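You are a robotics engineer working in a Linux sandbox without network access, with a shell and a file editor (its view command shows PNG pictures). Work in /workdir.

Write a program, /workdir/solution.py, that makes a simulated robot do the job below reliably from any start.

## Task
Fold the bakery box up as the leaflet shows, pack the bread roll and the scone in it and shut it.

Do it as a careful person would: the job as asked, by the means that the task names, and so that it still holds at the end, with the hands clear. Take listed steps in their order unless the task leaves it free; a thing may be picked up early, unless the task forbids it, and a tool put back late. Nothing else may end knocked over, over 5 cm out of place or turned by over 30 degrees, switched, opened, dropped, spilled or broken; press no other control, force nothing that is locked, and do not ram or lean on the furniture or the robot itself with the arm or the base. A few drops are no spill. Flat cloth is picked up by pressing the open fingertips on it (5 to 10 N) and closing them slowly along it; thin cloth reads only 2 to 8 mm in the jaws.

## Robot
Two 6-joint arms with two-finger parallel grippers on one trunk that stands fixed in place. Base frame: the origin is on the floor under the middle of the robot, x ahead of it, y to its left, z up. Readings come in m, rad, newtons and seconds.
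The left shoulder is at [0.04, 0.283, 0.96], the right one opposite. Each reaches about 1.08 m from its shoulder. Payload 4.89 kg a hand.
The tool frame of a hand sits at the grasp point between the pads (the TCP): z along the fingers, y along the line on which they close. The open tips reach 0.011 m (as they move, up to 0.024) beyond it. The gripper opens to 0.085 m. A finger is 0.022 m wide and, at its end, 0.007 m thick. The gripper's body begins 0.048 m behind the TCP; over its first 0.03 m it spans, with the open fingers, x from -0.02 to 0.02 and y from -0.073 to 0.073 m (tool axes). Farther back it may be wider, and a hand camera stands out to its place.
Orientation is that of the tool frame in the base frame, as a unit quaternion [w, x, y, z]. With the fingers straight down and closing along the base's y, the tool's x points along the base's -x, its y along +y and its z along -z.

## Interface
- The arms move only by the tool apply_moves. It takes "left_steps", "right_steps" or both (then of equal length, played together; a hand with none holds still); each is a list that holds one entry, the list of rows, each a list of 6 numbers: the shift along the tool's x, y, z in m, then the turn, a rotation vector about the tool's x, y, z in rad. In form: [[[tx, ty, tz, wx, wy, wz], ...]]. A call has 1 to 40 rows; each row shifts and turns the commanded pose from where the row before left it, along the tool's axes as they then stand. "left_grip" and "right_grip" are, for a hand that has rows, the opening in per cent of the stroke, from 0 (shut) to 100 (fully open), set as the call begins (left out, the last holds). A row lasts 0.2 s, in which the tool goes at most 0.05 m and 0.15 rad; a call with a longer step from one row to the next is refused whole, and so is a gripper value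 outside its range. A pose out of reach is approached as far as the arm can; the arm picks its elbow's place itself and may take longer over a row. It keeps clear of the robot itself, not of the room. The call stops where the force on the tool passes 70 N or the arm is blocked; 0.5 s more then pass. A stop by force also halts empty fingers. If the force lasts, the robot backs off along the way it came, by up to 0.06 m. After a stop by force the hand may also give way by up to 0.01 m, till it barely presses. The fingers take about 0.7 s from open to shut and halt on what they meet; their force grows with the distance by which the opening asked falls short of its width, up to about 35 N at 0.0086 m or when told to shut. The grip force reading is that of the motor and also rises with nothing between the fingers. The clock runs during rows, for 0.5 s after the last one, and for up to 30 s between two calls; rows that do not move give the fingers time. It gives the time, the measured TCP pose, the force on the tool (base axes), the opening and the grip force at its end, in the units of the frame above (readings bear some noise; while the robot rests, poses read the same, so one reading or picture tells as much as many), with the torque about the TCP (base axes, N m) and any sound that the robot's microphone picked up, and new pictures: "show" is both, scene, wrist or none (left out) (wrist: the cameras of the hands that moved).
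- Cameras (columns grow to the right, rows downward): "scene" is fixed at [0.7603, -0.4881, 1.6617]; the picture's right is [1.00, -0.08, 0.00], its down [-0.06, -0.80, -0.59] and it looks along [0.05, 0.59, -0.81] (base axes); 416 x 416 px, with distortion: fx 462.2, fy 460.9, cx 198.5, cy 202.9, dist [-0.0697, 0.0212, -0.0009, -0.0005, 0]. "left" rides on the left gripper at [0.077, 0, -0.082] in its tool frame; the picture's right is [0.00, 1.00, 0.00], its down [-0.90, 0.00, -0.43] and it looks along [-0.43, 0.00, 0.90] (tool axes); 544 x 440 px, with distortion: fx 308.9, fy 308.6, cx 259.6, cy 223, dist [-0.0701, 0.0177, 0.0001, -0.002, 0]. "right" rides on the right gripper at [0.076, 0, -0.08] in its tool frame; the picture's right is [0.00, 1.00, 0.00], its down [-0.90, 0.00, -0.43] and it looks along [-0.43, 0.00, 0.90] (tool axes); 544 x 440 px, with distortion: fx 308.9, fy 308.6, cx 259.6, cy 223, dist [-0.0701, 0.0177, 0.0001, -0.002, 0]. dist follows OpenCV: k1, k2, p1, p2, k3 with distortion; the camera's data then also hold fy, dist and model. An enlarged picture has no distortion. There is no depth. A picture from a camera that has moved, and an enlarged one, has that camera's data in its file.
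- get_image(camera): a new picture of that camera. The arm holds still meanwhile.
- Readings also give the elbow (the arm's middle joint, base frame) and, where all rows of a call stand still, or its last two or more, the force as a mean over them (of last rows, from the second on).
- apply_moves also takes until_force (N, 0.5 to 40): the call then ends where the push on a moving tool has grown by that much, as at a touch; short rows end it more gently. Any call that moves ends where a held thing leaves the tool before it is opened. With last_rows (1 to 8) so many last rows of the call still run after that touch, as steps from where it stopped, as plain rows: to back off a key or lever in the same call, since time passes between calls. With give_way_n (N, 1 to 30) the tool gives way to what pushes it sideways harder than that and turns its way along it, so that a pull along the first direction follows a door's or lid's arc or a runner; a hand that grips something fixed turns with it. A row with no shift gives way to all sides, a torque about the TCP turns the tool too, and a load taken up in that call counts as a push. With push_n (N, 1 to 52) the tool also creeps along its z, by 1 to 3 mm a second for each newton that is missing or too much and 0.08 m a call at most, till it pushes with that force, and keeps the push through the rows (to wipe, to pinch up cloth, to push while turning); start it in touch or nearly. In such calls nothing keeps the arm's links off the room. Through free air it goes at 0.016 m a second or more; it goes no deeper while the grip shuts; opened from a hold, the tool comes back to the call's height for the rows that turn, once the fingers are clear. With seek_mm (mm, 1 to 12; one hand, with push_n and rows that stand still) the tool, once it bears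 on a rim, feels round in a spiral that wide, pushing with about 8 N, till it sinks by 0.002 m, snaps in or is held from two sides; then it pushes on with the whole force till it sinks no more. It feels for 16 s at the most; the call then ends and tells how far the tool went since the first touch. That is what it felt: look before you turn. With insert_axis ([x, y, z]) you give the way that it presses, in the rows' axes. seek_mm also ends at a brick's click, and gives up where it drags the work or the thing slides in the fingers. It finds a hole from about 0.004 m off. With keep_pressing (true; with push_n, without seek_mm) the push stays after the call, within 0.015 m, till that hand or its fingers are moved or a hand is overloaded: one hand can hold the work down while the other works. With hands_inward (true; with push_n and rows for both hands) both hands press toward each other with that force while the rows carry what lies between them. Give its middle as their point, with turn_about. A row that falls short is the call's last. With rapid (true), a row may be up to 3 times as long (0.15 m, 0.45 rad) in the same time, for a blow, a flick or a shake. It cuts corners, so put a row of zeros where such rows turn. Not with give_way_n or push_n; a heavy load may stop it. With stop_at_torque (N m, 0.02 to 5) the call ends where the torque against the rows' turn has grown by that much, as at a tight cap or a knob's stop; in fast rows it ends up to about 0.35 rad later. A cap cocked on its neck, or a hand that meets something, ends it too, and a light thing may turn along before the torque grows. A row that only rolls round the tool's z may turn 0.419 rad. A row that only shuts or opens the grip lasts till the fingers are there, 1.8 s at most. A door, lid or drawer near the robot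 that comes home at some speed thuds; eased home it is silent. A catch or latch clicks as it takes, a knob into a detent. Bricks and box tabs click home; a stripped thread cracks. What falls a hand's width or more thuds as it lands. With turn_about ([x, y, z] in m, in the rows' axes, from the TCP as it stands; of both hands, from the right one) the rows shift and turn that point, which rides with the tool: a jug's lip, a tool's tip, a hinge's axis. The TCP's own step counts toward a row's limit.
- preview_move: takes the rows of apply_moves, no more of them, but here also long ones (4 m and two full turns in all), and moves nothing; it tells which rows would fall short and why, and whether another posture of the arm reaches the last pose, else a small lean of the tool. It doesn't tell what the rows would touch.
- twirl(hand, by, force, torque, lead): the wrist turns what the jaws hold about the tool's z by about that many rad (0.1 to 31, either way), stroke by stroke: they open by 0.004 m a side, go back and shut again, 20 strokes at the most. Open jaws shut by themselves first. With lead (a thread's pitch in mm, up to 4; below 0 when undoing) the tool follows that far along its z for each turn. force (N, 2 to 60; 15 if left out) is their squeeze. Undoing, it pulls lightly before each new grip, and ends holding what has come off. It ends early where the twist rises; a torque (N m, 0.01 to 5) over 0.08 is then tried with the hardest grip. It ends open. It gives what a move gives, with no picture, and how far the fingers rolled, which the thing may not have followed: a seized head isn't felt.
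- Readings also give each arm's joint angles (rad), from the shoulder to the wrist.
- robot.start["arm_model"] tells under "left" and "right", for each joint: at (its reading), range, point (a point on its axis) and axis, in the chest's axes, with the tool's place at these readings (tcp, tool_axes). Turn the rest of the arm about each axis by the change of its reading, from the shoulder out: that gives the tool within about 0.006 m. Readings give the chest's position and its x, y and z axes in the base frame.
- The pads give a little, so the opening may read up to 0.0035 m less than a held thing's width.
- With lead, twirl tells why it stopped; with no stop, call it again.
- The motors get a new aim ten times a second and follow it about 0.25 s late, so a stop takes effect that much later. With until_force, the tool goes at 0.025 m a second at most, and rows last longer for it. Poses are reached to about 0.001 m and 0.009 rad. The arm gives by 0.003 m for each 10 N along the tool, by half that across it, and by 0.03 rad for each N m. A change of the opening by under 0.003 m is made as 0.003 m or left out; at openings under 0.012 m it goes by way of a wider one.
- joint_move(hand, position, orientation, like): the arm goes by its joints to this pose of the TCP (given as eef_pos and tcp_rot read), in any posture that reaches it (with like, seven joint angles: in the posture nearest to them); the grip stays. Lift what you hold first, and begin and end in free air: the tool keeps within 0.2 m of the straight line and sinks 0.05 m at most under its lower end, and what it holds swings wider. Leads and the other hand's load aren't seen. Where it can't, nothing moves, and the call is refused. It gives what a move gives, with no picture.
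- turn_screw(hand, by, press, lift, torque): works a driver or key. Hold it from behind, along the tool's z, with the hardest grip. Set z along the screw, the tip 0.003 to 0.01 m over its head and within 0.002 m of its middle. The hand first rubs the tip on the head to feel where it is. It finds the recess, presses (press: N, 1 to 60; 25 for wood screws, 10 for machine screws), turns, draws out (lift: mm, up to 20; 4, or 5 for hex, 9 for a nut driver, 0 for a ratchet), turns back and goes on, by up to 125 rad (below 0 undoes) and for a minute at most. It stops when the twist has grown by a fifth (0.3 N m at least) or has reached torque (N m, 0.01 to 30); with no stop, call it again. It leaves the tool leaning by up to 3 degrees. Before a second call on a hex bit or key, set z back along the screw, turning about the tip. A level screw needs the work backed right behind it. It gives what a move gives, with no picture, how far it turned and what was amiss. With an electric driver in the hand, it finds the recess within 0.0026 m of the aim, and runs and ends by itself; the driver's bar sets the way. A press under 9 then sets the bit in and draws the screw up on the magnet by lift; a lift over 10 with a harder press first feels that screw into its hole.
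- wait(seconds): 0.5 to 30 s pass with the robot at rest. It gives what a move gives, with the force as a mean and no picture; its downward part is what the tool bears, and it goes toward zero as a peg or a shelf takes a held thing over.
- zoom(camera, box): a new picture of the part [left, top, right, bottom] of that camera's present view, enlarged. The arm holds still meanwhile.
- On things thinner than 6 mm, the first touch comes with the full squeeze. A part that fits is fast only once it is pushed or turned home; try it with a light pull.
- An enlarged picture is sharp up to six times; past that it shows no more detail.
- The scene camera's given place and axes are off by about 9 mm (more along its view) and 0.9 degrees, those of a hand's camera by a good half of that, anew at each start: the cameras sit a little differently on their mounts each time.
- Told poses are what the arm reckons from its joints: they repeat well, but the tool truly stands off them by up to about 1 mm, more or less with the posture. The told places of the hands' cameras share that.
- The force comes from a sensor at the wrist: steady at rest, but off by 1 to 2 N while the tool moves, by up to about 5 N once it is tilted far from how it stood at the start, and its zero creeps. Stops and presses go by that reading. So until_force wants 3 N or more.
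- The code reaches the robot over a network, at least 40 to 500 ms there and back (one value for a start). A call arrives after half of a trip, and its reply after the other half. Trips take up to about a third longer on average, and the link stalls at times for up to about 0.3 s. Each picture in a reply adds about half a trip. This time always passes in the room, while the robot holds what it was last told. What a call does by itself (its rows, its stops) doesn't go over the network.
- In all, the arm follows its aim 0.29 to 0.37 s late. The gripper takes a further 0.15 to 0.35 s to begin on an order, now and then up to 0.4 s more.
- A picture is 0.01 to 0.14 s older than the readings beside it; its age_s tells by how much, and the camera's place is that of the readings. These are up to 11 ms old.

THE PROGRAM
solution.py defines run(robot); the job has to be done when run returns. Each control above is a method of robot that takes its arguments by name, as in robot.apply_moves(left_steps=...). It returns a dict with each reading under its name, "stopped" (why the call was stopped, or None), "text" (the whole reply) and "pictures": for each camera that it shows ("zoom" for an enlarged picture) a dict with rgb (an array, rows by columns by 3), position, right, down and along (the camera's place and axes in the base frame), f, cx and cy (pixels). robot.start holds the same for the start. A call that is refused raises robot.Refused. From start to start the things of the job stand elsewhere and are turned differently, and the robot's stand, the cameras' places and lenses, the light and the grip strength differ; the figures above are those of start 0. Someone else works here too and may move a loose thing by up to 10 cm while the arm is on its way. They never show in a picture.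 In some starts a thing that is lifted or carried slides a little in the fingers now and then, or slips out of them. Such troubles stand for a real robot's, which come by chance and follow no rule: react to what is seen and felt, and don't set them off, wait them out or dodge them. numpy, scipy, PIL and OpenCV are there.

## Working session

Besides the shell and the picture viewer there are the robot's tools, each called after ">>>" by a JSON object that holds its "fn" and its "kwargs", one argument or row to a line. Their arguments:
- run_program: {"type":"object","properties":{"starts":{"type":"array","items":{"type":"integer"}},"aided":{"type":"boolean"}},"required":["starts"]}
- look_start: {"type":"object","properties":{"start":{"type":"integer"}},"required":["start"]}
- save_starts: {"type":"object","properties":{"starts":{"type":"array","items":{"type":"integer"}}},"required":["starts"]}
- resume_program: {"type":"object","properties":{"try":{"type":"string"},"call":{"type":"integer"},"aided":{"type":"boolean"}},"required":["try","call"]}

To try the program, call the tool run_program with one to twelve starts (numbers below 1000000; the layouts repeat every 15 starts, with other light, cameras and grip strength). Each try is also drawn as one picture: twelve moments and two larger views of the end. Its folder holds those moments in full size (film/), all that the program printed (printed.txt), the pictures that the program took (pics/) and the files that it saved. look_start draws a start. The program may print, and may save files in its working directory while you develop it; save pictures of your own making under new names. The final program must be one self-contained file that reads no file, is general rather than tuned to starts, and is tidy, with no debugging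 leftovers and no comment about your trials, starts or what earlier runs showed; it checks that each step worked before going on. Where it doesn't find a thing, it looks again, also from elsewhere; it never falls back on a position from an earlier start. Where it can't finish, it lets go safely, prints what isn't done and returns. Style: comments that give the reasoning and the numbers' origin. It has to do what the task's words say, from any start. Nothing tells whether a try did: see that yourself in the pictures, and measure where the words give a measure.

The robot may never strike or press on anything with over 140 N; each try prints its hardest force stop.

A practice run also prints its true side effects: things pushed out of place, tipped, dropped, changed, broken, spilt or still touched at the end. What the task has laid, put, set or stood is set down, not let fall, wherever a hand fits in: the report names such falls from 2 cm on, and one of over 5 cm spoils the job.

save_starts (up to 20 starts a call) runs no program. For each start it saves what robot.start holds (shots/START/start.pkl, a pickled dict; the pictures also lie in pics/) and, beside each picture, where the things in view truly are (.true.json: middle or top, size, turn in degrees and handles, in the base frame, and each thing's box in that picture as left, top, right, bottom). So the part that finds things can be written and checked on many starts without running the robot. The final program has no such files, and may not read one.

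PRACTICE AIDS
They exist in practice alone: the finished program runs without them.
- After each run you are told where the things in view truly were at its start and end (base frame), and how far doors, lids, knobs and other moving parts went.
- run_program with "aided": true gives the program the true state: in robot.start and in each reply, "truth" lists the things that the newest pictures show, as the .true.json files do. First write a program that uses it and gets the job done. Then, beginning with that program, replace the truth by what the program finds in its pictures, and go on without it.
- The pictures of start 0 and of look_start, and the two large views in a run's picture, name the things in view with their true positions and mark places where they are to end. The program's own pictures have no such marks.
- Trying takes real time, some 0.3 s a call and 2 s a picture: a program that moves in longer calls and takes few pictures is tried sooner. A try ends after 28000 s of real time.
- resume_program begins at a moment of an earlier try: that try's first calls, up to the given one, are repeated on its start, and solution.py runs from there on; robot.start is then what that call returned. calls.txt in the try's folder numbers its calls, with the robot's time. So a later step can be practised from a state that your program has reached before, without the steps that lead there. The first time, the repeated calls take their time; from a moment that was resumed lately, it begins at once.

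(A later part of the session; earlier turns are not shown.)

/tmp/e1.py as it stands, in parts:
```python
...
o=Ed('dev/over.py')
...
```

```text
truly, parts that move: bakery box left inner wall turns from 90 (shut) to 0 (open) degrees: 0 at the start, 0 to 105.6 on the way, 87.7 at the end; bakery box left lid wing turns from 90 (shut) to 0 (open) degrees: -0 at the start, -0 to 152.6 on the way, 89.8 at the end; bakery box left back ear turns from 90 (shut) to 0 (open) degrees: 0 at the start, -25 to 146.5 on the way, 89.5 at the end; bakery box left wall top turns from 90 (shut) to 0 (open) degrees: 0 at the start, 0 to 102.4 on the way, 91.5 at the end; bakery box left outer wall turns from 90 (shut) to 0 (open) degrees: -0 at the start, -0 to 90.4 on the way, 89.5 at the end; bakery box lid turns from 90 (shut) to 0 (open) degrees: 0 at the start, -37.1 to 90.7 on the way, 90.7 at the end; bakery box left front ear turns from 90 (shut) to 0 (open) degrees: -0 at the start, -13.8 to 155.5 on the way, 89.4 at the end; bakery box back wall turns from 90 (shut) to 0 (open) degrees: 0.1 at the start, -1.2 to 148 on the way, 91.4 at the end
ALL DONE t=1075 B91 F89 flap89 lid91 lw90 rw96

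start 185: the program ran to its end; ended at 1055 s after 436 calls; force stops 0; side effects: none; picture: runs/067_start185/film.png
truly, at the start (base frame, m): bakery box middle [0.674, -0.026, 0.741], turned -5.0 degrees; bread roll middle [0.802, -0.372, 0.768], turned 139.0 degrees; bakery box inside top [0.674, -0.022, 0.742], turned -5.0 degrees; scone middle [0.73, -0.309, 0.768], turned 139.0 degrees; bakery box left lid wing middle [0.596, 0.138, 0.741], turned to 0.0 degrees (shut 90.0, open 0.0); bakery box lid middle [0.687, 0.129, 0.741], turned to -0.0 degrees (shut 90.0, open 0.0); bakery box tuck flap middle [0.694, 0.202, 0.741], turned to -0.0 degrees (shut 90.0, open 0.0); bakery box left back ear middle [0.581, 0.059, 0.741], turned to 0.0 degrees (shut 90.0, open 0.0); bakery box back wall middle [0.681, 0.052, 0.741], turned to -0.0 degrees (shut 90.0, open 0.0); bakery box right lid wing middle [0.78, 0.122, 0.741], turned to 0.0 degrees (shut 90.0, open 0.0); bakery box left outer wall middle [0.566, -0.016, 0.741], turned to -0.0 degrees (shut 90.0, open 0.0); bakery box left wall top middle [0.537, -0.014, 0.741], turned to -0.0 degrees (shut 90.0, open 0.0); bakery box left inner wall middle [0.509, -0.011, 0.741], turned to -0.0 degrees (shut 90.0, open 0.0); bakery box right back ear middle [0.781, 0.042, 0.741], turned to 0.0 degrees (shut 90.0, open 0.0); cooling board middle [0.766, -0.34, 0.745], turned 49.0 degrees; bakery box left front ear middle [0.567, -0.093, 0.741], turned to -0.0 degrees (shut 90.0, open 0.0)
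truly, at the end (base frame, m): bakery box middle [0.569, -0.007, 0.741], turned -93.0 degrees; bread roll middle [0.571, -0.037, 0.76], turned 155.0 degrees; bakery box inside top [0.573, -0.007, 0.742], turned -93.0 degrees; scone middle [0.592, 0.025, 0.76], turned 129.0 degrees; bakery box right wall top middle [0.565, -0.086, 0.795], turned to 90.2 degrees (shut 90.0, open 0.0); bakery box left wall top middle [0.573, 0.072, 0.795], turned to 88.8 degrees (shut 90.0, open 0.0); bakery box left front ear middle [0.544, 0.073, 0.767], turned to 89.4 degrees (shut 90.0, open 0.0); bakery box right front ear middle [0.536, -0.084, 0.767], turned to 89.4 degrees (shut 90.0, open 0.0); bakery box right outer wall middle [0.565, -0.088, 0.768], turned to 89.5 degrees (shut 90.0, open 0.0); bakery box left outer wall middle [0.573, 0.074, 0.768], turned to 89.5 degrees (shut 90.0, open 0.0); bakery box right inner wall middle [0.565, -0.083, 0.769], turned to 89.0 degrees (shut 90.0, open 0.0); bakery box left inner wall middle [0.573, 0.069, 0.769], turned to 90.4 degrees (shut 90.0, open 0.0); bakery box right lid wing middle [0.565, -0.078, 0.773], turned to 93.9 degrees (shut 90.0, open 0.0); bakery box left lid wing middle [0.572, 0.065, 0.773], turned to 92.6 degrees (shut 90.0, open 0.0); cooling board middle [0.766, -0.34, 0.745], turned 49.0 degrees; bakery box lid middle [0.569, -0.007, 0.793], turned to 91.1 degrees (shut 90.0, open 0.0)
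truly, parts that move: bakery box left lid wing turns from 90 (shut) to 0 (open) degrees: 0 at the start, 0 to 158 on the way, 92.6 at the end; bakery box lid turns from 90 (shut) to 0 (open) degrees: -0 at the start, -34.6 to 91.1 on the way, 91.1 at the end; bakery box tuck flap turns from 90 (shut) to 0 (open) degrees: -0 at the start, -0 to 114.3 on the way, 88.5 at the end; bakery box left back ear turns from 90 (shut) to 0 (open) degrees: 0 at the start, -18.9 to 149.8 on the way, 89.5 at the end; bakery box back wall turns from 90 (shut) to 0 (open) degrees: -0 at the start, -0.5 to 145.9 on the way, 91.3 at the end; bakery box right lid wing turns from 90 (shut) to 0 (open) degrees: 0 at the start, 0 to 159.7 on the way, 93.9 at the end; bakery box left outer wall turns from 90 (shut) to 0 (open) degrees: -0 at the start, -0 to 90.4 on the way, 89.5 at the end; bakery box left wall top turns from 90 (shut) to 0 (open) degrees: -0 at the start, -0 to 102.3 on the way, 88.8 at the end
ALL DONE t=1055 B91 F89 flap88 lid91 lw93 rw94

start 187: the program ran to its end; ended at 986 s after 404 calls; force stops 0; side effects: none; picture: runs/067_start187/film.png
truly, at the start (base frame, m): bakery box middle [0.755, 0.079, 0.741], turned -86.0 degrees; bread roll middle [0.792, -0.356, 0.768], turned 179.0 degrees; bakery box inside top [0.759, 0.079, 0.742], turned -86.0 degrees; scone middle [0.696, -0.355, 0.768], turned 179.0 degrees; bakery box left wall top middle [0.744, 0.216, 0.741], turned to -0.0 degrees (shut 90.0, open 0.0); bakery box left inner wall middle [0.742, 0.244, 0.741], turned to -0.0 degrees (shut 90.0, open 0.0); bakery box left outer wall middle [0.746, 0.187, 0.741], turned to -0.0 degrees (shut 90.0, open 0.0); bakery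 box left front ear middle [0.671, 0.173, 0.741], turned to -0.0 degrees (shut 90.0, open 0.0); bakery box left back ear middle [0.823, 0.185, 0.741], turned to 0.0 degrees (shut 90.0, open 0.0); bakery box front wall middle [0.677, 0.073, 0.741], turned to 0.0 degrees (shut 90.0, open 0.0); bakery box back wall middle [0.833, 0.085, 0.741], turned to -0.0 degrees (shut 90.0, open 0.0); bakery box left lid wing middle [0.903, 0.183, 0.741], turned to 0.0 degrees (shut 90.0, open 0.0); bakery box lid middle [0.909, 0.091, 0.741], turned to -0.0 degrees (shut 90.0, open 0.0); bakery box right front ear middle [0.686, -0.027, 0.741], turned to -0.0 degrees (shut 90.0, open 0.0); cooling board middle [0.744, -0.356, 0.745], turned 89.0 degrees; bakery box right outer wall middle [0.763, -0.029, 0.741], turned to -0.0 degrees (shut 90.0, open 0.0)
truly, at the end (base frame, m): bakery box middle [0.678, 0.017, 0.741], turned -87.0 degrees; cooling board middle [0.744, -0.356, 0.745], turned 89.0 degrees; bakery box left wall top middle [0.673, 0.096, 0.795], turned to 88.5 degrees (shut 90.0, open 0.0); bakery box right wall top middle [0.683, -0.062, 0.795], turned to 89.1 degrees (shut 90.0, open 0.0); bakery box left outer wall middle [0.673, 0.098, 0.768], turned to 89.5 degrees (shut 90.0, open 0.0); bakery box left lid wing middle [0.673, 0.089, 0.773], turned to 91.4 degrees (shut 90.0, open 0.0); bakery box right outer wall middle [0.683, -0.064, 0.768], turned to 89.5 degrees (shut 90.0, open 0.0); bakery box right inner wall middle [0.682, -0.059, 0.769], turned to 90.1 degrees (shut 90.0, open 0.0); bakery box right lid wing middle [0.682, -0.054, 0.773], turned to 93.1 degrees (shut 90.0, open 0.0); bakery box front wall middle [0.627, 0.014, 0.768], turned to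 89.3 degrees (shut 90.0, open 0.0); bakery box tuck flap middle [0.629, 0.014, 0.767], turned to 88.3 degrees (shut 90.0, open 0.0); bakery box lid middle [0.678, 0.017, 0.793], turned to 91.3 degrees (shut 90.0, open 0.0); bakery box back wall middle [0.728, 0.02, 0.768], turned to 91.1 degrees (shut 90.0, open 0.0)
truly, parts that move: bakery box left wall top turns from 90 (shut) to 0 (open) degrees: -0 at the start, -0 to 102.7 on the way, 88.5 at the end; bakery box left inner wall turns from 90 (shut) to 0 (open) degrees: -0 at the start, -0.1 to 103 on the way, 90.8 at the end; bakery box left outer wall turns from 90 (shut) to 0 (open) degrees: -0 at the start, -0 to 90.4 on the way, 89.5 at the end; bakery box left front ear turns from 90 (shut) to 0 (open) degrees: -0 at the start, -17.1 to 157.5 on the way, 89.4 at the end; bakery box left back ear turns from 90 (shut) to 0 (open) degrees: 0 at the start, -25.7 to 148.9 on the way, 89.5 at the end; bakery box front wall turns from 90 (shut) to 0 (open) degrees: 0 at the start, -0.6 to 145.3 on the way, 89.3 at the end; bakery box back wall turns from 90 (shut) to 0 (open) degrees: -0 at the start, -0.5 to 148.3 on the way, 91.1 at the end; bakery box left lid wing turns from 90 (shut) to 0 (open) degrees: 0 at the start, 0 to 155.5 on the way, 91.4 at the end
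ALL DONE t=986 B91 F89 flap88 lid91 lw91 rw93

start 189: the program ran to its end; ended at 1072 s after 406 calls; force stops 0; side effects: none; picture: runs/067_start189/film.png
truly, at the start (base frame, m): bakery box middle [0.795, -0.09, 0.741], turned -74.0 degrees; bread roll middle [0.902, -0.337, 0.768], turned -68.0 degrees; bakery box inside top [0.799, -0.089, 0.742], turned -74.0 degrees; scone middle [0.937, -0.426, 0.768], turned -68.0 degrees; bakery box left inner wall middle [0.749, 0.069, 0.741], turned to -0.0 degrees (shut 90.0, open 0.0); bakery box left front ear middle [0.694, -0.015, 0.741], turned to -0.0 degrees (shut 90.0, open 0.0); bakery box left wall top middle [0.757, 0.042, 0.741], turned to -0.0 degrees (shut 90.0, open 0.0); bakery box left outer wall middle [0.765, 0.014, 0.741], turned to -0.0 degrees (shut 90.0, open 0.0); bakery box left back ear middle [0.84, 0.028, 0.741], turned to 0.0 degrees (shut 90.0, open 0.0); bakery box front wall middle [0.721, -0.112, 0.741], turned to 0.0 degrees (shut 90.0, open 0.0); bakery box left lid wing middle [0.919, 0.043, 0.741], turned to 0.0 degrees (shut 90.0, open 0.0); bakery box back wall middle [0.87, -0.068, 0.741], turned to -0.0 degrees (shut 90.0, open 0.0); bakery box right front ear middle [0.75, -0.208, 0.741], turned to -0.0 degrees (shut 90.0, open 0.0)
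truly, at the end (base frame, m): bakery box middle [0.731, -0.074, 0.741], turned -93.0 degrees; bread roll middle [0.739, -0.043, 0.76], turned -67.0 degrees; bakery box inside top [0.735, -0.074, 0.742], turned -93.0 degrees; scone middle [0.726, -0.104, 0.76], turned -45.0 degrees; bakery box right wall top middle [0.727, -0.152, 0.795], turned to 88.9 degrees (shut 90.0, open 0.0); bakery box left wall top middle [0.734, 0.005, 0.795], turned to 89.3 degrees (shut 90.0, open 0.0); bakery box right outer wall middle [0.727, -0.155, 0.768], turned to 89.5 degrees (shut 90.0, open 0.0); bakery box left outer wall middle [0.734, 0.007, 0.768], turned to 89.5 degrees (shut 90.0, open 0.0); bakery box right lid wing middle [0.727, -0.146, 0.773], turned to 90.8 degrees (shut 90.0, open 0.0); bakery box right inner wall middle [0.727, -0.149, 0.769], turned to 90.3 degrees (shut 90.0, open 0.0); bakery box left inner wall middle [0.734, 0.002, 0.769], turned to 89.9 degrees (shut 90.0, open 0.0); bakery box left lid wing middle [0.733, -0.002, 0.773], turned to 93.6 degrees (shut 90.0, open 0.0); bakery box front wall middle [0.679, -0.071, 0.768], turned to 89.1 degrees (shut 90.0, open 0.0); bakery box tuck flap middle [0.681, -0.071, 0.767], turned to 88.7 degrees (shut 90.0, open 0.0); bakery box lid middle [0.731, -0.074, 0.793], turned to 90.9 degrees (shut 90.0, open 0.0)
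truly, parts that move: bakery box left inner wall turns from 90 (shut) to 0 (open) degrees: -0 at the start, -0 to 95.7 on the way, 89.9 at the end; bakery box left front ear turns from 90 (shut) to 0 (open) degrees: -0 at the start, -17 to 154.2 on the way, 89.4 at the end; bakery box left wall top turns from 90 (shut) to 0 (open) degrees: -0 at the start, -0 to 100.6 on the way, 89.3 at the end; bakery box left outer wall turns from 90 (shut) to 0 (open) degrees: -0 at the start, -0 to 90.4 on the way, 89.5 at the end; bakery box left back ear turns from 90 (shut) to 0 (open) degrees: 0 at the start, -18.3 to 146.7 on the way, 89.5 at the end; bakery box front wall turns from 90 (shut) to 0 (open) degrees: 0 at the start, -0.6 to 145.3 on the way, 89.1 at the end; bakery box left lid wing turns from 90 (shut) to 0 (open) degrees: 0 at the start, 0 to 159 on the way, 93.6 at the end; bakery box back wall turns from 90 (shut) to 0 (open) degrees: -0 at the start, -0.6 to 145.7 on the way, 91.3 at the end
ALL DONE t=1072 B91 F89 flap89 lid91 lw94 rw91

start 190: the program ran to its end; ended at 970 s after 411 calls; force stops 0; side effects: none; picture: runs/067_start190/film.png
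truly, at the start (base frame, m): bakery box middle [0.539, 0.015, 0.741], turned -83.0 degrees; bread roll middle [0.648, -0.312, 0.768], turned 1.0 degrees; bakery box inside top [0.543, 0.016, 0.742], turned -83.0 degrees; scone middle [0.744, -0.31, 0.768], turned 1.0 degrees; bakery box left outer wall middle [0.527, 0.123, 0.741], turned to -0.0 degrees (shut 90.0, open 0.0); bakery box left back ear middle [0.604, 0.124, 0.741], turned to 0.0 degrees (shut 90.0, open 0.0); bakery box left wall top middle [0.524, 0.152, 0.741], turned to -0.0 degrees (shut 90.0, open 0.0); bakery box left inner wall middle [0.52, 0.18, 0.741], turned to -0.0 degrees (shut 90.0, open 0.0); bakery box left front ear middle [0.452, 0.107, 0.741], turned to -0.0 degrees (shut 90.0, open 0.0); bakery box back wall middle [0.617, 0.024, 0.741], turned to -0.0 degrees (shut 90.0, open 0.0); bakery box front wall middle [0.462, 0.007, 0.741], turned to 0.0 degrees (shut 90.0, open 0.0); bakery box left lid wing middle [0.684, 0.125, 0.741], turned to 0.0 degrees (shut 90.0, open 0.0); bakery box lid middle [0.693, 0.033, 0.741], turned to -0.0 degrees (shut 90.0, open 0.0); bakery box right back ear middle [0.627, -0.076, 0.741], turned to 0.0 degrees (shut 90.0, open 0.0); bakery box right outer wall middle [0.552, -0.092, 0.741], turned to -0.0 degrees (shut 90.0, open 0.0); cooling board middle [0.696, -0.311, 0.745], turned -89.0 degrees
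truly, at the end (base frame, m): bakery box middle [0.471, 0.016, 0.741], turned -91.0 degrees; bread roll middle [0.484, 0.042, 0.76], turned 6.0 degrees; bakery box inside top [0.475, 0.016, 0.742], turned -91.0 degrees; scone middle [0.482, -0.011, 0.76], turned 19.0 degrees; bakery box left wall top middle [0.473, 0.095, 0.795], turned to 92.1 degrees (shut 90.0, open 0.0); bakery box right wall top middle [0.469, -0.063, 0.795], turned to 89.6 degrees (shut 90.0, open 0.0); bakery box left outer wall middle [0.473, 0.097, 0.768], turned to 89.5 degrees (shut 90.0, open 0.0); bakery box left front ear middle [0.443, 0.095, 0.767], turned to 89.4 degrees (shut 90.0, open 0.0); bakery box right outer wall middle [0.469, -0.065, 0.768], turned to 89.5 degrees (shut 90.0, open 0.0); bakery box left inner wall middle [0.473, 0.092, 0.769], turned to 87.1 degrees (shut 90.0, open 0.0); bakery box left lid wing middle [0.472, 0.087, 0.773], turned to 94.7 degrees (shut 90.0, open 0.0); bakery box right front ear middle [0.44, -0.062, 0.767], turned to 89.4 degrees (shut 90.0, open 0.0); bakery box right inner wall middle [0.469, -0.06, 0.769], turned to 89.6 degrees (shut 90.0, open 0.0); bakery box right lid wing middle [0.469, -0.056, 0.773], turned to 92.4 degrees (shut 90.0, open 0.0); cooling board middle [0.696, -0.311, 0.745], turned -89.0 degrees; bakery box lid middle [0.471, 0.016, 0.793], turned to 90.8 degrees (shut 90.0, open 0.0)
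truly, parts that move: bakery box left outer wall turns from 90 (shut) to 0 (open) degrees: -0 at the start, -0 to 90.4 on the way, 89.5 at the end; bakery box left back ear turns from 90 (shut) to 0 (open) degrees: 0 at the start, -17.6 to 147.9 on the way, 89.5 at the end; bakery box left wall top turns from 90 (shut) to 0 (open) degrees: -0 at the start, -0 to 100.8 on the way, 92.1 at the end; bakery box left inner wall turns from 90 (shut) to 0 (open) degrees: -0 at the start, -0.1 to 105.7 on the way, 87.1 at the end; bakery box left front ear turns from 90 (shut) to 0 (open) degrees: -0 at the start, -13.9 to 154.2 on the way, 89.4 at the end; bakery box back wall turns from 90 (shut) to 0 (open) degrees: -0 at the start, -0.5 to 145.5 on the way, 91.3 at the end; bakery box front wall turns from 90 (shut) to 0 (open) degrees: 0 at the start, 0 to 144.6 on the way, 89.2 at the end; bakery box left lid wing turns from 90 (shut) to 0 (open) degrees: 0 at the start, 0 to 161 on the way, 94.7 at the end
ALL DONE t=970 B91 F89 flap89 li87 lid91 lw95 rw92

start 193: the program ran to its end; ended at 1051 s after 412 calls; force stops 0; side effects: none; picture: runs/067_start193/film.png
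truly, at the start (base frame, m): bakery box middle [0.684, -0.024, 0.741], turned -93.0 degrees; bread roll middle [0.73, -0.375, 0.768], turned 70.0 degrees; bakery box inside top [0.688, -0.024, 0.742], turned -93.0 degrees; scone middle [0.762, -0.284, 0.768], turned 70.0 degrees; bakery box left front ear middle [0.613, 0.081, 0.741], turned to -0.0 degrees (shut 90.0, open 0.0); bakery box front wall middle [0.606, -0.019, 0.741], turned to 0.0 degrees (shut 90.0, open 0.0); bakery box left wall top middle [0.692, 0.113, 0.741], turned to -0.0 degrees (shut 90.0, open 0.0); bakery box left outer wall middle [0.69, 0.084, 0.741], turned to -0.0 degrees (shut 90.0, open 0.0); bakery box left inner wall middle [0.693, 0.142, 0.741], turned to -0.0 degrees (shut 90.0, open 0.0); bakery box left back ear middle [0.766, 0.072, 0.741], turned to 0.0 degrees (shut 90.0, open 0.0); bakery box right front ear middle [0.602, -0.119, 0.741], turned to -0.0 degrees (shut 90.0, open 0.0); bakery box back wall middle [0.762, -0.028, 0.741], turned to -0.0 degrees (shut 90.0, open 0.0); bakery box right outer wall middle [0.677, -0.131, 0.741], turned to -0.0 degrees (shut 90.0, open 0.0); cooling board middle [0.746, -0.33, 0.745], turned -20.0 degrees; bakery box right inner wall middle [0.674, -0.189, 0.741], turned to -0.0 degrees (shut 90.0, open 0.0); bakery box right wall top middle [0.676, -0.161, 0.741], turned to -0.0 degrees (shut 90.0, open 0.0)
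truly, at the end (base frame, m): bakery box middle [0.574, 0.003, 0.741], turned -94.0 degrees; bread roll middle [0.56, -0.027, 0.76], turned 133.0 degrees; bakery box inside top [0.578, 0.003, 0.742], turned -94.0 degrees; scone middle [0.577, 0.031, 0.76], turned 47.0 degrees; bakery box left wall top middle [0.579, 0.082, 0.795], turned to 92.1 degrees (shut 90.0, open 0.0); bakery box right wall top middle [0.569, -0.076, 0.795], turned to 92.5 degrees (shut 90.0, open 0.0); bakery box left front ear middle [0.549, 0.083, 0.767], turned to 89.4 degrees (shut 90.0, open 0.0); bakery box left outer wall middle [0.579, 0.084, 0.768], turned to 89.5 degrees (shut 90.0, open 0.0); bakery box right outer wall middle [0.569, -0.078, 0.768], turned to 89.5 degrees (shut 90.0, open 0.0); bakery box left inner wall middle [0.578, 0.079, 0.769], turned to 87.1 degrees (shut 90.0, open 0.0); bakery box left lid wing middle [0.578, 0.074, 0.773], turned to 92.6 degrees (shut 90.0, open 0.0); cooling board middle [0.746, -0.33, 0.745], turned -20.0 degrees; bakery box right inner wall middle [0.569, -0.073, 0.769], turned to 86.7 degrees (shut 90.0, open 0.0); bakery box right lid wing middle [0.568, -0.068, 0.773], turned to 93.1 degrees (shut 90.0, open 0.0); bakery box lid middle [0.574, 0.003, 0.793], turned to 91.0 degrees (shut 90.0, open 0.0); bakery box front wall middle [0.522, 0.006, 0.768], turned to 89.1 degrees (shut 90.0, open 0.0)
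truly, parts that move: bakery box left front ear turns from 90 (shut) to 0 (open) degrees: -0 at the start, -14.9 to 154.9 on the way, 89.4 at the end; bakery box front wall turns from 90 (shut) to 0 (open) degrees: 0 at the start, 0 to 145.1 on the way, 89.1 at the end; bakery box left wall top turns from 90 (shut) to 0 (open) degrees: -0 at the start, -0 to 102.5 on the way, 92.1 at the end; bakery box left outer wall turns from 90 (shut) to 0 (open) degrees: -0 at the start, -0 to 90.4 on the way, 89.5 at the end; bakery box left inner wall turns from 90 (shut) to 0 (open) degrees: -0 at the start, -0 to 105.3 on the way, 87.1 at the end; bakery box left back ear turns from 90 (shut) to 0 (open) degrees: 0 at the start, -21.2 to 147.1 on the way, 89.5 at the end; bakery box right front ear turns from 90 (shut) to 0 (open) degrees: -0 at the start, -14.9 to 155.4 on the way, 89.4 at the end; bakery box back wall turns from 90 (shut) to 0 (open) degrees: -0 at the start, -0.5 to 146.7 on the way, 91.4 at the end
ALL DONE t=1051 B91 F89 flap89 li87 lid91 lw93 ri87 rt92 rw93

start 194: the program ran to its end; ended at 971 s after 410 calls; force stops 0; side effects: none; picture: runs/067_start194/film.png
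truly, at the start (base frame, m): bakery box middle [0.537, 0.013, 0.741], turned -83.0 degrees; bread roll middle [0.679, -0.282, 0.768], turned -90.0 degrees; bakery box inside top [0.541, 0.014, 0.742], turned -83.0 degrees; scone middle [0.679, -0.378, 0.768], turned -90.0 degrees; bakery box left outer wall middle [0.524, 0.12, 0.741], turned to -0.0 degrees (shut 90.0, open 0.0); bakery box left wall top middle [0.521, 0.149, 0.741], turned to -0.0 degrees (shut 90.0, open 0.0); bakery box left back ear middle [0.601, 0.122, 0.741], turned to 0.0 degrees (shut 90.0, open 0.0); bakery box left inner wall middle [0.517, 0.178, 0.741], turned to -0.0 degrees (shut 90.0, open 0.0); bakery box left front ear middle [0.45, 0.104, 0.741], turned to -0.0 degrees (shut 90.0, open 0.0); bakery box back wall middle [0.615, 0.022, 0.741], turned to -0.0 degrees (shut 90.0, open 0.0); bakery box left lid wing middle [0.681, 0.124, 0.741], turned to 0.0 degrees (shut 90.0, open 0.0); bakery box front wall middle [0.46, 0.004, 0.741], turned to 0.0 degrees (shut 90.0, open 0.0); bakery box lid middle [0.691, 0.032, 0.741], turned to -0.0 degrees (shut 90.0, open 0.0); bakery box right back ear middle [0.625, -0.078, 0.741], turned to 0.0 degrees (shut 90.0, open 0.0); bakery box right outer wall middle [0.55, -0.094, 0.741], turned to -0.0 degrees (shut 90.0, open 0.0); bakery box right front ear middle [0.474, -0.096, 0.741], turned to -0.0 degrees (shut 90.0, open 0.0)
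truly, at the end (base frame, m): bakery box middle [0.477, 0.012, 0.741], turned -90.0 degrees; bread roll middle [0.494, 0.038, 0.76], turned -67.0 degrees; bakery box inside top [0.481, 0.012, 0.742], turned -90.0 degrees; scone middle [0.476, -0.016, 0.76], turned -71.0 degrees; bakery box left wall top middle [0.477, 0.091, 0.795], turned to 88.3 degrees (shut 90.0, open 0.0); bakery box right wall top middle [0.476, -0.066, 0.795], turned to 89.6 degrees (shut 90.0, open 0.0); cooling board middle [0.679, -0.33, 0.745], turned -180.0 degrees; bakery box left outer wall middle [0.477, 0.094, 0.768], turned to 89.5 degrees (shut 90.0, open 0.0); bakery box left front ear middle [0.448, 0.091, 0.767], turned to 89.4 degrees (shut 90.0, open 0.0); bakery box right outer wall middle [0.476, -0.069, 0.768], turned to 89.5 degrees (shut 90.0, open 0.0); bakery box right front ear middle [0.447, -0.066, 0.767], turned to 89.4 degrees (shut 90.0, open 0.0); bakery box left inner wall middle [0.477, 0.088, 0.769], turned to 91.0 degrees (shut 90.0, open 0.0); bakery box left lid wing middle [0.477, 0.085, 0.773], turned to 91.4 degrees (shut 90.0, open 0.0); bakery box right inner wall middle [0.476, -0.063, 0.769], turned to 89.6 degrees (shut 90.0, open 0.0); bakery box right lid wing middle [0.476, -0.058, 0.773], turned to 95.5 degrees (shut 90.0, open 0.0); bakery box lid middle [0.477, 0.012, 0.793], turned to 91.0 degrees (shut 90.0, open 0.0)
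truly, parts that move: bakery box left outer wall turns from 90 (shut) to 0 (open) degrees: -0 at the start, -0 to 90.4 on the way, 89.5 at the end; bakery box left wall top turns from 90 (shut) to 0 (open) degrees: -0 at the start, -0 to 102.9 on the way, 88.3 at the end; bakery box left back ear turns from 90 (shut) to 0 (open) degrees: 0 at the start, -22.3 to 149.9 on the way, 89.5 at the end; bakery box left inner wall turns from 90 (shut) to 0 (open) degrees: -0 at the start, -0.1 to 105.6 on the way, 91 at the end; bakery box left front ear turns from 90 (shut) to 0 (open) degrees: -0 at the start, -19.5 to 152.5 on the way, 89.4 at the end; bakery box back wall turns from 90 (shut) to 0 (open) degrees: -0 at the start, -0.5 to 147 on the way, 91.3 at the end; bakery box left lid wing turns from 90 (shut) to 0 (open) degrees: 0 at the start, 0 to 155.5 on the way, 91.4 at the end; bakery box front wall turns from 90 (shut) to 0 (open) degrees: 0 at the start, -0.8 to 146.1 on the way, 89.1 at the end
ALL DONE t=971 B91 F89 flap89 lid91 lw91 rw96

start 166: the program ran to its end; ended at 1337 s after 497 calls; force stops 0; side effects: none; picture: runs/067_start166/film.png
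truly, at the start (base frame, m): bakery box middle [0.695, 0.02, 0.741], turned -72.0 degrees; bread roll middle [0.788, -0.329, 0.768], turned 14.0 degrees; bakery box inside top [0.698, 0.021, 0.742], turned -72.0 degrees; scone middle [0.881, -0.305, 0.768], turned 14.0 degrees; bakery box left wall top middle [0.651, 0.15, 0.741], turned to -0.0 degrees (shut 90.0, open 0.0); bakery box left inner wall middle [0.642, 0.177, 0.741], turned to -0.0 degrees (shut 90.0, open 0.0); bakery box left outer wall middle [0.661, 0.122, 0.741], turned to -0.0 degrees (shut 90.0, open 0.0); bakery box left front ear middle [0.591, 0.091, 0.741], turned to -0.0 degrees (shut 90.0, open 0.0); bakery box left back ear middle [0.735, 0.139, 0.741], turned to 0.0 degrees (shut 90.0, open 0.0); bakery box front wall middle [0.621, -0.005, 0.741], turned to 0.0 degrees (shut 90.0, open 0.0); bakery box back wall middle [0.769, 0.044, 0.741], turned to -0.0 degrees (shut 90.0, open 0.0); bakery box left lid wing middle [0.814, 0.157, 0.741], turned to 0.0 degrees (shut 90.0, open 0.0); bakery box lid middle [0.842, 0.068, 0.741], turned to -0.0 degrees (shut 90.0, open 0.0); bakery box right front ear middle [0.654, -0.1, 0.741], turned to -0.0 degrees (shut 90.0, open 0.0); bakery box right outer wall middle [0.729, -0.083, 0.741], turned to -0.0 degrees (shut 90.0, open 0.0); bakery box right back ear middle [0.799, -0.052, 0.741], turned to 0.0 degrees (shut 90.0, open 0.0)
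truly, at the end (base frame, m): bakery box middle [0.605, 0.031, 0.741], turned -90.0 degrees; bread roll middle [0.616, 0.056, 0.76], turned 23.0 degrees; bakery box inside top [0.609, 0.031, 0.742], turned -90.0 degrees; scone middle [0.618, -0.001, 0.76], turned 43.0 degrees; bakery box left wall top middle [0.606, 0.11, 0.795], turned to 88.4 degrees (shut 90.0, open 0.0); bakery box right wall top middle [0.605, -0.048, 0.795], turned to 90.9 degrees (shut 90.0, open 0.0); bakery box left front ear middle [0.577, 0.11, 0.767], turned to 89.4 degrees (shut 90.0, open 0.0); bakery box left outer wall middle [0.606, 0.112, 0.768], turned to 89.5 degrees (shut 90.0, open 0.0); bakery box right outer wall middle [0.605, -0.05, 0.768], turned to 89.5 degrees (shut 90.0, open 0.0); bakery box left inner wall middle [0.606, 0.107, 0.769], turned to 90.9 degrees (shut 90.0, open 0.0); bakery box left lid wing middle [0.605, 0.103, 0.773], turned to 91.2 degrees (shut 90.0, open 0.0); bakery box right lid wing middle [0.604, -0.042, 0.773], turned to 88.9 degrees (shut 90.0, open 0.0); bakery box right inner wall middle [0.605, -0.045, 0.769], turned to 88.3 degrees (shut 90.0, open 0.0); cooling board middle [0.834, -0.317, 0.745], turned -76.0 degrees; bakery box lid middle [0.605, 0.031, 0.793], turned to 91.3 degrees (shut 90.0, open 0.0); bakery box front wall middle [0.554, 0.031, 0.768], turned to 89.4 degrees (shut 90.0, open 0.0)
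truly, parts that move: bakery box left wall top turns from 90 (shut) to 0 (open) degrees: -0 at the start, -0.1 to 102.4 on the way, 88.4 at the end; bakery box left inner wall turns from 90 (shut) to 0 (open) degrees: -0 at the start, -0.2 to 100.9 on the way, 90.9 at the end; bakery box left outer wall turns from 90 (shut) to 0 (open) degrees: -0 at the start, -0 to 90.5 on the way, 89.5 at the end; bakery box left front ear turns from 90 (shut) to 0 (open) degrees: -0 at the start, -14.1 to 156 on the way, 89.4 at the end; bakery box left back ear turns from 90 (shut) to 0 (open) degrees: 0 at the start, -25.7 to 146.3 on the way, 89.5 at the end; bakery box front wall turns from 90 (shut) to 0 (open) degrees: 0 at the start, -0.1 to 144.7 on the way, 89.4 at the end; bakery box back wall turns from 90 (shut) to 0 (open) degrees: -0 at the start, -0.5 to 148.3 on the way, 91 at the end; bakery box left lid wing turns from 90 (shut) to 0 (open) degrees: 0 at the start, 0 to 155 on the way, 91.2 at the end
Trouble at "shut the lid": the flap has landed on the front wall
look: shut the lid call 399 B90 F90 flap59 lid-2 lw91 rw89 | true B91 F91 flap60 lid36 lw91 rw88
again: shut the lid call 408 B90 F90 flap59 lid39 lw91 rw88 | true B91 F91 flap60 lid36 lw91 rw88
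again: shut the lid call 455 B90 F90 flap28 lid56 lw91 rw92 | true B91 F91 flap54 lid55 lw91 rw89
ALL DONE t=1337 B91 F89 flap88 lid91 lw91 rw89

start 128: the program ran to its end; ended at 1046 s after 413 calls; force stops 0; side effects: none; picture: runs/067_start128/film.png
truly, at the start (base frame, m): bakery box middle [0.736, -0.023, 0.741], turned -139.0 degrees; bread roll middle [0.893, -0.325, 0.768], turned -109.0 degrees; bakery box inside top [0.739, -0.026, 0.742], turned -139.0 degrees; scone middle [0.861, -0.415, 0.768], turned -109.0 degrees; bakery box right front ear middle [0.61, -0.032, 0.741], turned to -0.0 degrees (shut 90.0, open 0.0); bakery box front wall middle [0.684, 0.035, 0.741], turned to 0.0 degrees (shut 90.0, open 0.0); bakery box left front ear middle [0.761, 0.101, 0.741], turned to -0.0 degrees (shut 90.0, open 0.0); bakery box right outer wall middle [0.655, -0.094, 0.741], turned to -0.0 degrees (shut 90.0, open 0.0); bakery box right wall top middle [0.633, -0.114, 0.741], turned to -0.0 degrees (shut 90.0, open 0.0); bakery box right inner wall middle [0.612, -0.133, 0.741], turned to -0.0 degrees (shut 90.0, open 0.0); bakery box left outer wall middle [0.817, 0.049, 0.741], turned to -0.0 degrees (shut 90.0, open 0.0); cooling board middle [0.877, -0.37, 0.745], turned 161.0 degrees; bakery box right lid wing middle [0.77, -0.201, 0.741], turned to 0.0 degrees (shut 90.0, open 0.0); bakery box right back ear middle [0.711, -0.146, 0.741], turned to 0.0 degrees (shut 90.0, open 0.0); bakery box left wall top middle [0.839, 0.068, 0.741], turned to -0.0 degrees (shut 90.0, open 0.0); bakery box back wall middle [0.788, -0.081, 0.741], turned to -0.0 degrees (shut 90.0, open 0.0)
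truly, at the end (base frame, m): bakery box middle [0.673, -0.034, 0.741], turned -90.0 degrees; bread roll middle [0.679, -0.002, 0.76], turned -110.0 degrees; bakery box inside top [0.677, -0.034, 0.742], turned -90.0 degrees; scone middle [0.684, -0.057, 0.76], turned -88.0 degrees; bakery box right wall top middle [0.672, -0.113, 0.795], turned to 88.6 degrees (shut 90.0, open 0.0); bakery box left wall top middle [0.673, 0.045, 0.795], turned to 90.6 degrees (shut 90.0, open 0.0); bakery box right front ear middle [0.643, -0.113, 0.767], turned to 89.4 degrees (shut 90.0, open 0.0); bakery box left front ear middle [0.644, 0.045, 0.767], turned to 89.4 degrees (shut 90.0, open 0.0); bakery box right outer wall middle [0.672, -0.115, 0.768], turned to 89.5 degrees (shut 90.0, open 0.0); bakery box left outer wall middle [0.673, 0.047, 0.768], turned to 89.5 degrees (shut 90.0, open 0.0); bakery box right inner wall middle [0.672, -0.11, 0.769], turned to 90.6 degrees (shut 90.0, open 0.0); bakery box right lid wing middle [0.672, -0.106, 0.773], turned to 92.4 degrees (shut 90.0, open 0.0); bakery box left inner wall middle [0.673, 0.042, 0.769], turned to 88.7 degrees (shut 90.0, open 0.0); bakery box left lid wing middle [0.673, 0.037, 0.773], turned to 94.1 degrees (shut 90.0, open 0.0); bakery box front wall middle [0.621, -0.034, 0.768], turned to 89.3 degrees (shut 90.0, open 0.0); bakery box lid middle [0.673, -0.034, 0.793], turned to 91.2 degrees (shut 90.0, open 0.0)
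truly, parts that move: bakery box right front ear turns from 90 (shut) to 0 (open) degrees: -0 at the start, -13.1 to 157.9 on the way, 89.4 at the end; bakery box front wall turns from 90 (shut) to 0 (open) degrees: 0 at the start, 0 to 144.2 on the way, 89.3 at the end; bakery box left front ear turns from 90 (shut) to 0 (open) degrees: -0 at the start, -13.1 to 152 on the way, 89.4 at the end; bakery box right outer wall turns from 90 (shut) to 0 (open) degrees: -0 at the start, -0 to 90.4 on the way, 89.5 at the end; bakery box right wall top turns from 90 (shut) to 0 (open) degrees: -0 at the start, -0 to 103.5 on the way, 88.6 at the end; bakery box right inner wall turns from 90 (shut) to 0 (open) degrees: -0 at the start, -0 to 104.7 on the way, 90.6 at the end; bakery box left outer wall turns from 90 (shut) to 0 (open) degrees: -0 at the start, -0 to 90.4 on the way, 89.5 at the end; bakery box right lid wing turns from 90 (shut) to 0 (open) degrees: 0 at the start, 0 to 157.2 on the way, 92.4 at the end
ALL DONE t=1046 B91 F89 flap88 lid91 lw94 rw92

start 152: the program ran to its end; ended at 976 s after 419 calls; force stops 0; side effects: none; picture: runs/067_start152/film.png
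truly, at the start (base frame, m): bakery box middle [0.682, -0.011, 0.741], turned -67.0 degrees; bread roll middle [0.763, -0.317, 0.768], turned -79.0 degrees; bakery box inside top [0.686, -0.009, 0.742], turned -67.0 degrees; scone middle [0.782, -0.411, 0.768], turned -79.0 degrees; bakery box left inner wall middle [0.618, 0.143, 0.741], turned to -0.0 degrees (shut 90.0, open 0.0); bakery box left wall top middle [0.629, 0.116, 0.741], turned to -0.0 degrees (shut 90.0, open 0.0); bakery box left outer wall middle [0.64, 0.089, 0.741], turned to -0.0 degrees (shut 90.0, open 0.0); bakery box left front ear middle [0.573, 0.053, 0.741], turned to -0.0 degrees (shut 90.0, open 0.0); bakery box left back ear middle [0.714, 0.112, 0.741], turned to 0.0 degrees (shut 90.0, open 0.0); bakery box left lid wing middle [0.791, 0.135, 0.741], turned to 0.0 degrees (shut 90.0, open 0.0); bakery box front wall middle [0.61, -0.04, 0.741], turned to 0.0 degrees (shut 90.0, open 0.0); bakery box back wall middle [0.754, 0.019, 0.741], turned to -0.0 degrees (shut 90.0, open 0.0); cooling board middle [0.772, -0.364, 0.745], turned -169.0 degrees; bakery box lid middle [0.825, 0.049, 0.741], turned to -0.0 degrees (shut 90.0, open 0.0); bakery box right front ear middle [0.65, -0.133, 0.741], turned to -0.0 degrees (shut 90.0, open 0.0); bakery box right outer wall middle [0.723, -0.11, 0.741], turned to -0.0 degrees (shut 90.0, open 0.0)
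truly, at the end (base frame, m): bakery box middle [0.616, -0.018, 0.741], turned -90.0 degrees; bread roll middle [0.634, 0.012, 0.76], turned -85.0 degrees; bakery box inside top [0.62, -0.018, 0.742], turned -90.0 degrees; scone middle [0.627, -0.044, 0.76], turned -57.0 degrees; bakery box left wall top middle [0.616, 0.061, 0.795], turned to 90.4 degrees (shut 90.0, open 0.0); bakery box right wall top middle [0.615, -0.097, 0.795], turned to 90.1 degrees (shut 90.0, open 0.0); cooling board middle [0.772, -0.364, 0.745], turned -169.0 degrees; bakery box left front ear middle [0.587, 0.061, 0.767], turned to 89.4 degrees (shut 90.0, open 0.0); bakery box left outer wall middle [0.616, 0.063, 0.768], turned to 89.5 degrees (shut 90.0, open 0.0); bakery box right outer wall middle [0.615, -0.099, 0.768], turned to 89.5 degrees (shut 90.0, open 0.0); bakery box left lid wing middle [0.616, 0.054, 0.773], turned to 91.7 degrees (shut 90.0, open 0.0); bakery box left inner wall middle [0.616, 0.058, 0.769], turned to 88.8 degrees (shut 90.0, open 0.0); bakery box right inner wall middle [0.615, -0.094, 0.769], turned to 89.1 degrees (shut 90.0, open 0.0); bakery box right lid wing middle [0.615, -0.089, 0.773], turned to 93.6 degrees (shut 90.0, open 0.0); bakery box lid middle [0.616, -0.018, 0.793], turned to 90.8 degrees (shut 90.0, open 0.0); bakery box front wall middle [0.564, -0.018, 0.768], turned to 89.1 degrees (shut 90.0, open 0.0)
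truly, parts that move: bakery box left inner wall turns from 90 (shut) to 0 (open) degrees: -0 at the start, -0.1 to 105.3 on the way, 88.8 at the end; bakery box left wall top turns from 90 (shut) to 0 (open) degrees: -0 at the start, -0 to 98.6 on the way, 90.4 at the end; bakery box left outer wall turns from 90 (shut) to 0 (open) degrees: -0 at the start, -0 to 90.4 on the way, 89.5 at the end; bakery box left front ear turns from 90 (shut) to 0 (open) degrees: -0 at the start, -14.3 to 153.8 on the way, 89.4 at the end; bakery box left back ear turns from 90 (shut) to 0 (open) degrees: 0 at the start, -15 to 146.9 on the way, 89.5 at the end; bakery box left lid wing turns from 90 (shut) to 0 (open) degrees: 0 at the start, 0 to 156.7 on the way, 91.7 at the end; bakery box front wall turns from 90 (shut) to 0 (open) degrees: 0 at the start, 0 to 144.8 on the way, 89.1 at the end; bakery box back wall turns from 90 (shut) to 0 (open) degrees: -0 at the start, -0.4 to 145.1 on the way, 91.3 at the end
ALL DONE t=976 B91 F89 flap89 lid91 lw92 rw94
```

```bash
cd /workdir && awk '/===== 13/{p=1} p' runs/067_start166/trace.txt | grep -E 'locate|hold_rim:685|tuck:7(5[0-9])|shut:7(66|68|71)|STOP' | sed -e 's/ ~[a-zA-Z]*//g' -e 's/attempt:[0-9]*>//' -e 's/<genexpr>:[0-9]*>//' -e 's/B9[01] F9[01] //' -e 's/lw[0-9]* rw[0-9]*//' -e 's/; the commanded.*//' | cut -c1-200 | head -56
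```

```text
368 902  fold_flap:703>hold_rim:685 L[-82 -20 55] F[-0.9 -0.9 17.0] w25.5/0.1 |  623 59 760; 626 1 762;
  # locate True q0.96 err (-0.8 -0.6 0.1 y0.0) 
385 952  shut:765>tuck:743>hold_rim:685 L[-84 -19 53] F[-0.7 -0.7 15.9] w24.1/0.1 | B89 F90 flap58 lid-2  (1.8 3.6 -0.1 y-0.0) 624 59 760; 626 1 760;
387 955  shut:765>tuck:750 L[-84 -19 53] F[0.1 -0.2 14.9] w31.6/1.7 R[20 86 134] F[-1.1 -0.3 -0.1] w46.5/0.0 | flap58 lid3 
388 956  shut:765>tuck:750 L[-84 -19 53] F[-0.1 0.2 14.5] w31.6/1.2 R[21 66 133] F[-1.1 0.0 -0.4] w45.9/0.0 | flap58 lid14 
389 958  shut:765>tuck:750 L[-84 -19 53] F[0.0 0.2 14.1] w31.6/1.0 R[20 46 132] F[-1.1 0.4 -0.3] w45.9/0.1 | flap58 lid25 
390 960  shut:765>tuck:750 L[-84 -19 53] F[-0.4 0.2 14.5] w31.6/1.5 R[21 28 129] F[-1.5 -0.1 0.8] w46.5/0.1 | flap58 lid35 
391 961  shut:765>tuck:750 L[-84 -19 53] F[-0.3 -0.1 14.3] w31.6/1.6 R[20 11 126] F[-1.0 1.0 -0.2] w45.9/0.2 | flap58 lid43 
392 963  shut:765>tuck:750 L[-84 -19 53] F[-0.2 -0.1 14.8] w31.6/1.0 R[20 -22 117] F[-1.3 0.1 0.4] w46.5/0.2 | flap60 lid43 
393 967  shut:765>tuck:750 L[-84 -19 53] F[0.1 0.6 13.9] w31.6/1.3 R[20 -21 71] F[-1.0 -7.1 8.7] w51.2/19.6 | flap100 lid64 
  # locate True q0.73 err (-0.5 -1.7 0.1 y0.7) 
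  # locate True q0.84 err (-1.4 -1.4 0.1 y0.3) 
413 1048  shut:764>reopen:725>hold_rim:685 L[-85 -19 53] F[-0.4 -3.6 17.3] w30.8/3.5 | flap60 lid36 
419 1076  shut:764>reopen:732>leave_rim:695 L[-95 -20 72] F[-0.3 1.3 -0.5] w29.1/0.1 | B89 F91 flap47 lid-4  STOP stopped in row 3 (left hand): the held thing left the tool
  # locate True q0.91 err (-0.9 0.2 0.1 y-0.2) 
430 1108  shut:765>tuck:743>hold_rim:685 L[-85 -19 52] F[-0.1 -0.1 14.5] w31.6/2.7 | B89 F91 flap47 lid-3  (2.0 2.7 -0.1 y-0.8) 625 58 760; 627 1 760;
432 1112  shut:765>tuck:750 L[-85 -19 52] F[-0.2 -0.4 14.7] w30.8/1.5 R[19 86 135] F[-1.4 0.5 -0.3] w46.5/0.1 | flap47 lid3 
433 1113  shut:765>tuck:750 L[-85 -19 52] F[-0.1 -0.1 14.5] w30.5/1.1 R[20 66 133] F[-1.3 0.4 0.1] w46.5/0.0 | flap47 lid14 
434 1114  shut:765>tuck:750 L[-85 -19 52] F[-0.0 -0.3 14.6] w30.5/1.0 R[20 46 133] F[-1.1 0.7 0.2] w45.9/0.1 | flap47 lid24  625 58 760; 626 1 760;
435 1116  shut:765>tuck:750 L[-85 -19 52] F[0.0 0.1 14.2] w30.5/1.1 R[20 28 130] F[-0.7 0.8 0.6] w46.5/0.0 | flap47 lid34 
436 1117  shut:765>tuck:750 L[-85 -19 52] F[-0.4 -0.7 14.6] w30.8/1.2 R[19 11 127] F[-1.3 0.9 0.2] w45.9/0.1 | flap48 lid43 
437 1119  shut:765>tuck:750 L[-85 -19 52] F[-0.4 -0.2 14.7] w30.5/0.7 R[20 -22 117] F[-1.5 0.6 0.9] w46.5/0.0 | flap62 lid43 
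438 1123  shut:765>tuck:750 L[-85 -19 52] F[-0.1 0.5 14.0] w30.5/0.7 R[19 -20 71] F[-0.4 -5.7 5.8] w54.9/17.6 | flap101 lid63  (2.0 2.7 -0.1 y0.2) 625 58 760; 627 1 760;
439 1125  shut:765>tuck:755 R[20 -36 65] F[-1.5 -0.5 1.3] w46.5/0.2 | flap61 lid79  (2.0 2.7 -0.1 y-0.8) 625 57 760; 627 1 760; STOP stopped in row 4 (right hand): the held thing left the tool
440 1126  shut:765>tuck:755 L[-85 -19 53] F[-2.1 0.6 18.6] w30.5/2.1 R[20 -36 64] F[-1.3 0.4 0.9] w46.8/0.3 | flap61 lid80 
441 1128  shut:765>tuck:756>leave_rim:695 L[-106 -20 101] F[-0.3 0.4 -0.2] w28.8/0.1 | flap61 lid80 
442 1130  shut:766 R[19 -43 58] F[-2.2 1.9 5.3] w47.3/1.4 | flap54 lid87  (1.8 -2.2 -0.1 y-0.8) 620 58 760; 622 1 760;
443 1132  shut:768 R[19 -43 57] F[-1.1 0.9 9.7] w47.6/2.1 | flap50 lid87 
445 1147  shut:771 R[20 -44 93] F[-1.2 -0.2 -0.3] w46.5/0.0 | flap51 lid60  (1.8 -4.2 -0.1 y-0.8) 619 58 760; 621 1 760;
  # locate True q0.76 err (-0.9 -2.3 0.1 y0.3) 
  # locate True q0.87 err (-0.9 -2.6 0.1 y0.4) rw92/89 flap28/54
460 1208  shut:764>reopen:725>hold_rim:685 L[-84 -19 53] F[-1.6 0.2 16.7] w27.7/0.1 | flap54 lid54  (0.9 4.6 -0.1 y-0.4) 619 57 760; 622 1 760;
  # locate True q0.90 err (-0.9 0.1 0.1 y0.3) 
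476 1268  shut:765>tuck:743>hold_rim:685 L[-84 -19 53] F[-0.5 -2.4 18.7] w32.5/2.5 | B89 F91 flap48 lid-5  (0.9 0.9 -0.1 y-0.3) 621 57 760; 623 0 760;
478 1273  shut:765>tuck:750 L[-84 -19 53] F[-1.6 -2.5 19.7] w30.8/2.8 R[20 86 134] F[-1.8 0.4 -0.7] w45.9/0.1 | flap48 lid2 
479 1275  shut:765>tuck:750 L[-85 -19 53] F[-0.7 -1.5 18.7] w31.1/2.9 R[20 66 133] F[-1.4 0.4 -0.3] w45.9/0.1 | flap48 lid14 
480 1276  shut:765>tuck:750 L[-84 -19 53] F[-0.2 -0.8 18.9] w31.6/3.0 R[20 46 132] F[-1.8 0.9 -0.5] w45.6/0.0 | flap48 lid25 
481 1278  shut:765>tuck:750 L[-84 -19 53] F[-0.3 -0.9 19.1] w31.6/2.0 R[20 28 129] F[-2.0 1.1 -0.3] w45.6/0.0 | flap48 lid35 
482 1279  shut:765>tuck:750 L[-84 -19 53] F[-0.4 -0.9 19.0] w31.6/1.9 R[20 11 125] F[-1.5 0.8 -0.4] w45.6/0.0 | flap48 lid43 
483 1281  shut:765>tuck:750 L[-84 -19 53] F[-0.7 -0.8 19.2] w31.6/2.1 R[20 -22 116] F[-1.7 0.6 0.2] w45.9/0.2 | flap58 lid45 
484 1284  shut:765>tuck:750 L[-84 -19 53] F[-0.8 -0.7 19.0] w31.6/1.9 R[20 -19 67] F[-2.4 -1.6 0.6] w46.5/1.1 | flap110 lid72  (1.9 1.9 -0.1 y-0.3)
485 1287  shut:765>tuck:755 L[-84 -19 53] F[-0.4 -0.6 19.0] w31.6/1.8 R[20 -37 63] F[-1.9 0.9 0.8] w45.9/1.0 | flap98 lid81 
486 1289  shut:765>tuck:756>leave_rim:695 L[-106 -20 100] F[0.1 0.5 0.8] w29.1/0.0 | flap98 lid81 
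487 1291  shut:766 R[19 -44 55] F[-1.1 0.5 1.0] w45.9/0.3 | B91 F89 flap90 lid90  (1.8 -4.1 -0.1 y-1.3) 616 56 760; 618 -1 760;
488 1292  shut:768 R[19 -44 53] F[-0.6 -0.4 3.3] w45.9/0.5 | B91 F89 flap88 lid91 
490 1308  shut:771 R[20 -44 91] F[-1.9 -0.2 -0.6] w45.9/0.0 | B91 F89 flap88 lid91 
  # locate True q0.99 err (-0.9 -1.9 0.1 y-0.0) 
```

```bash
cd /workdir && cat > /tmp/v4.py <<'E'
import glob,re
for f in sorted(glob.glob('/workdir/runs/067_start*/trace.txt')):
    L=open(f).read().split('\n'); o=[]
    for i,l in enumerate(L):
        if 'tuck:742' in l and l.split()[2].endswith('tuck:742'):
            b=re.search(r'\((\S+) (\S+) \S+ y(\S+)\)',l); o.append('err(%s %s y%s)'%b.groups() if b else 'err?')
        if l and len(l.split())>2 and l.split()[2].endswith('tuck:750') and not L[i+1].split()[2].endswith('tuck:750'):
            b=re.search(r'\((\S+) (\S+) \S+ y(\S+)\)',l)
            o.append(' '.join(re.findall(r'(?:flap|lid)\d+',l))+' Fz'+','.join(x.split()[2] for x in re.findall(r'F\[([^\]]*)\]',l))+(' moved(%s %s y%s)'%b.groups() if b else ''))
    print(f.split('/')[-2][9:],' | '.join(o))
E
python3 /tmp/v4.py
```

```text
128 err(1.8 1.0 y0.3) | flap110 lid71 Fz12.1,3.5
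152 err(0.2 0.1 y0.0) | flap114 lid69 Fz11.3,1.6
166 err(0.8 0.6 y-0.0) | flap100 lid64 Fz13.9,8.7 | err(0.9 -0.2 y0.2) | flap101 lid63 Fz14.0,5.8 moved(2.0 2.7 y0.2) | err(0.9 -0.1 y-0.3) | flap110 lid72 Fz19.0,0.6 moved(1.9 1.9 y-0.3)
180 err(0.4 -1.3 y-0.1) | flap118 lid68 Fz2.1,10.7
182 err(-0.5 -1.1 y-0.3) | flap110 lid70 Fz17.7,4.0
184 err(0.4 -1.3 y0.4) | flap116 lid68 Fz2.0,13.5 moved(0.8 -0.4 y0.4)
185 err(-1.1 -0.3 y0.1) | flap114 lid69 Fz17.8,2.6
187 err(-2.5 0.1 y0.1) | flap113 lid71 Fz4.0,14.8
189 err(-0.6 -5.4 y-0.3) | flap123 lid64 Fz14.2,2.8
190 err(-1.5 -0.1 y0.4) | flap112 lid68 Fz20.7,1.9 moved(-1.5 0.9 y0.4)
193 err(-0.2 -4.5 y-0.3) | flap120 lid67 Fz16.7,2.3
194 err(-0.0 -0.9 y-0.3) | flap116 lid68 Fz18.8,1.5
```

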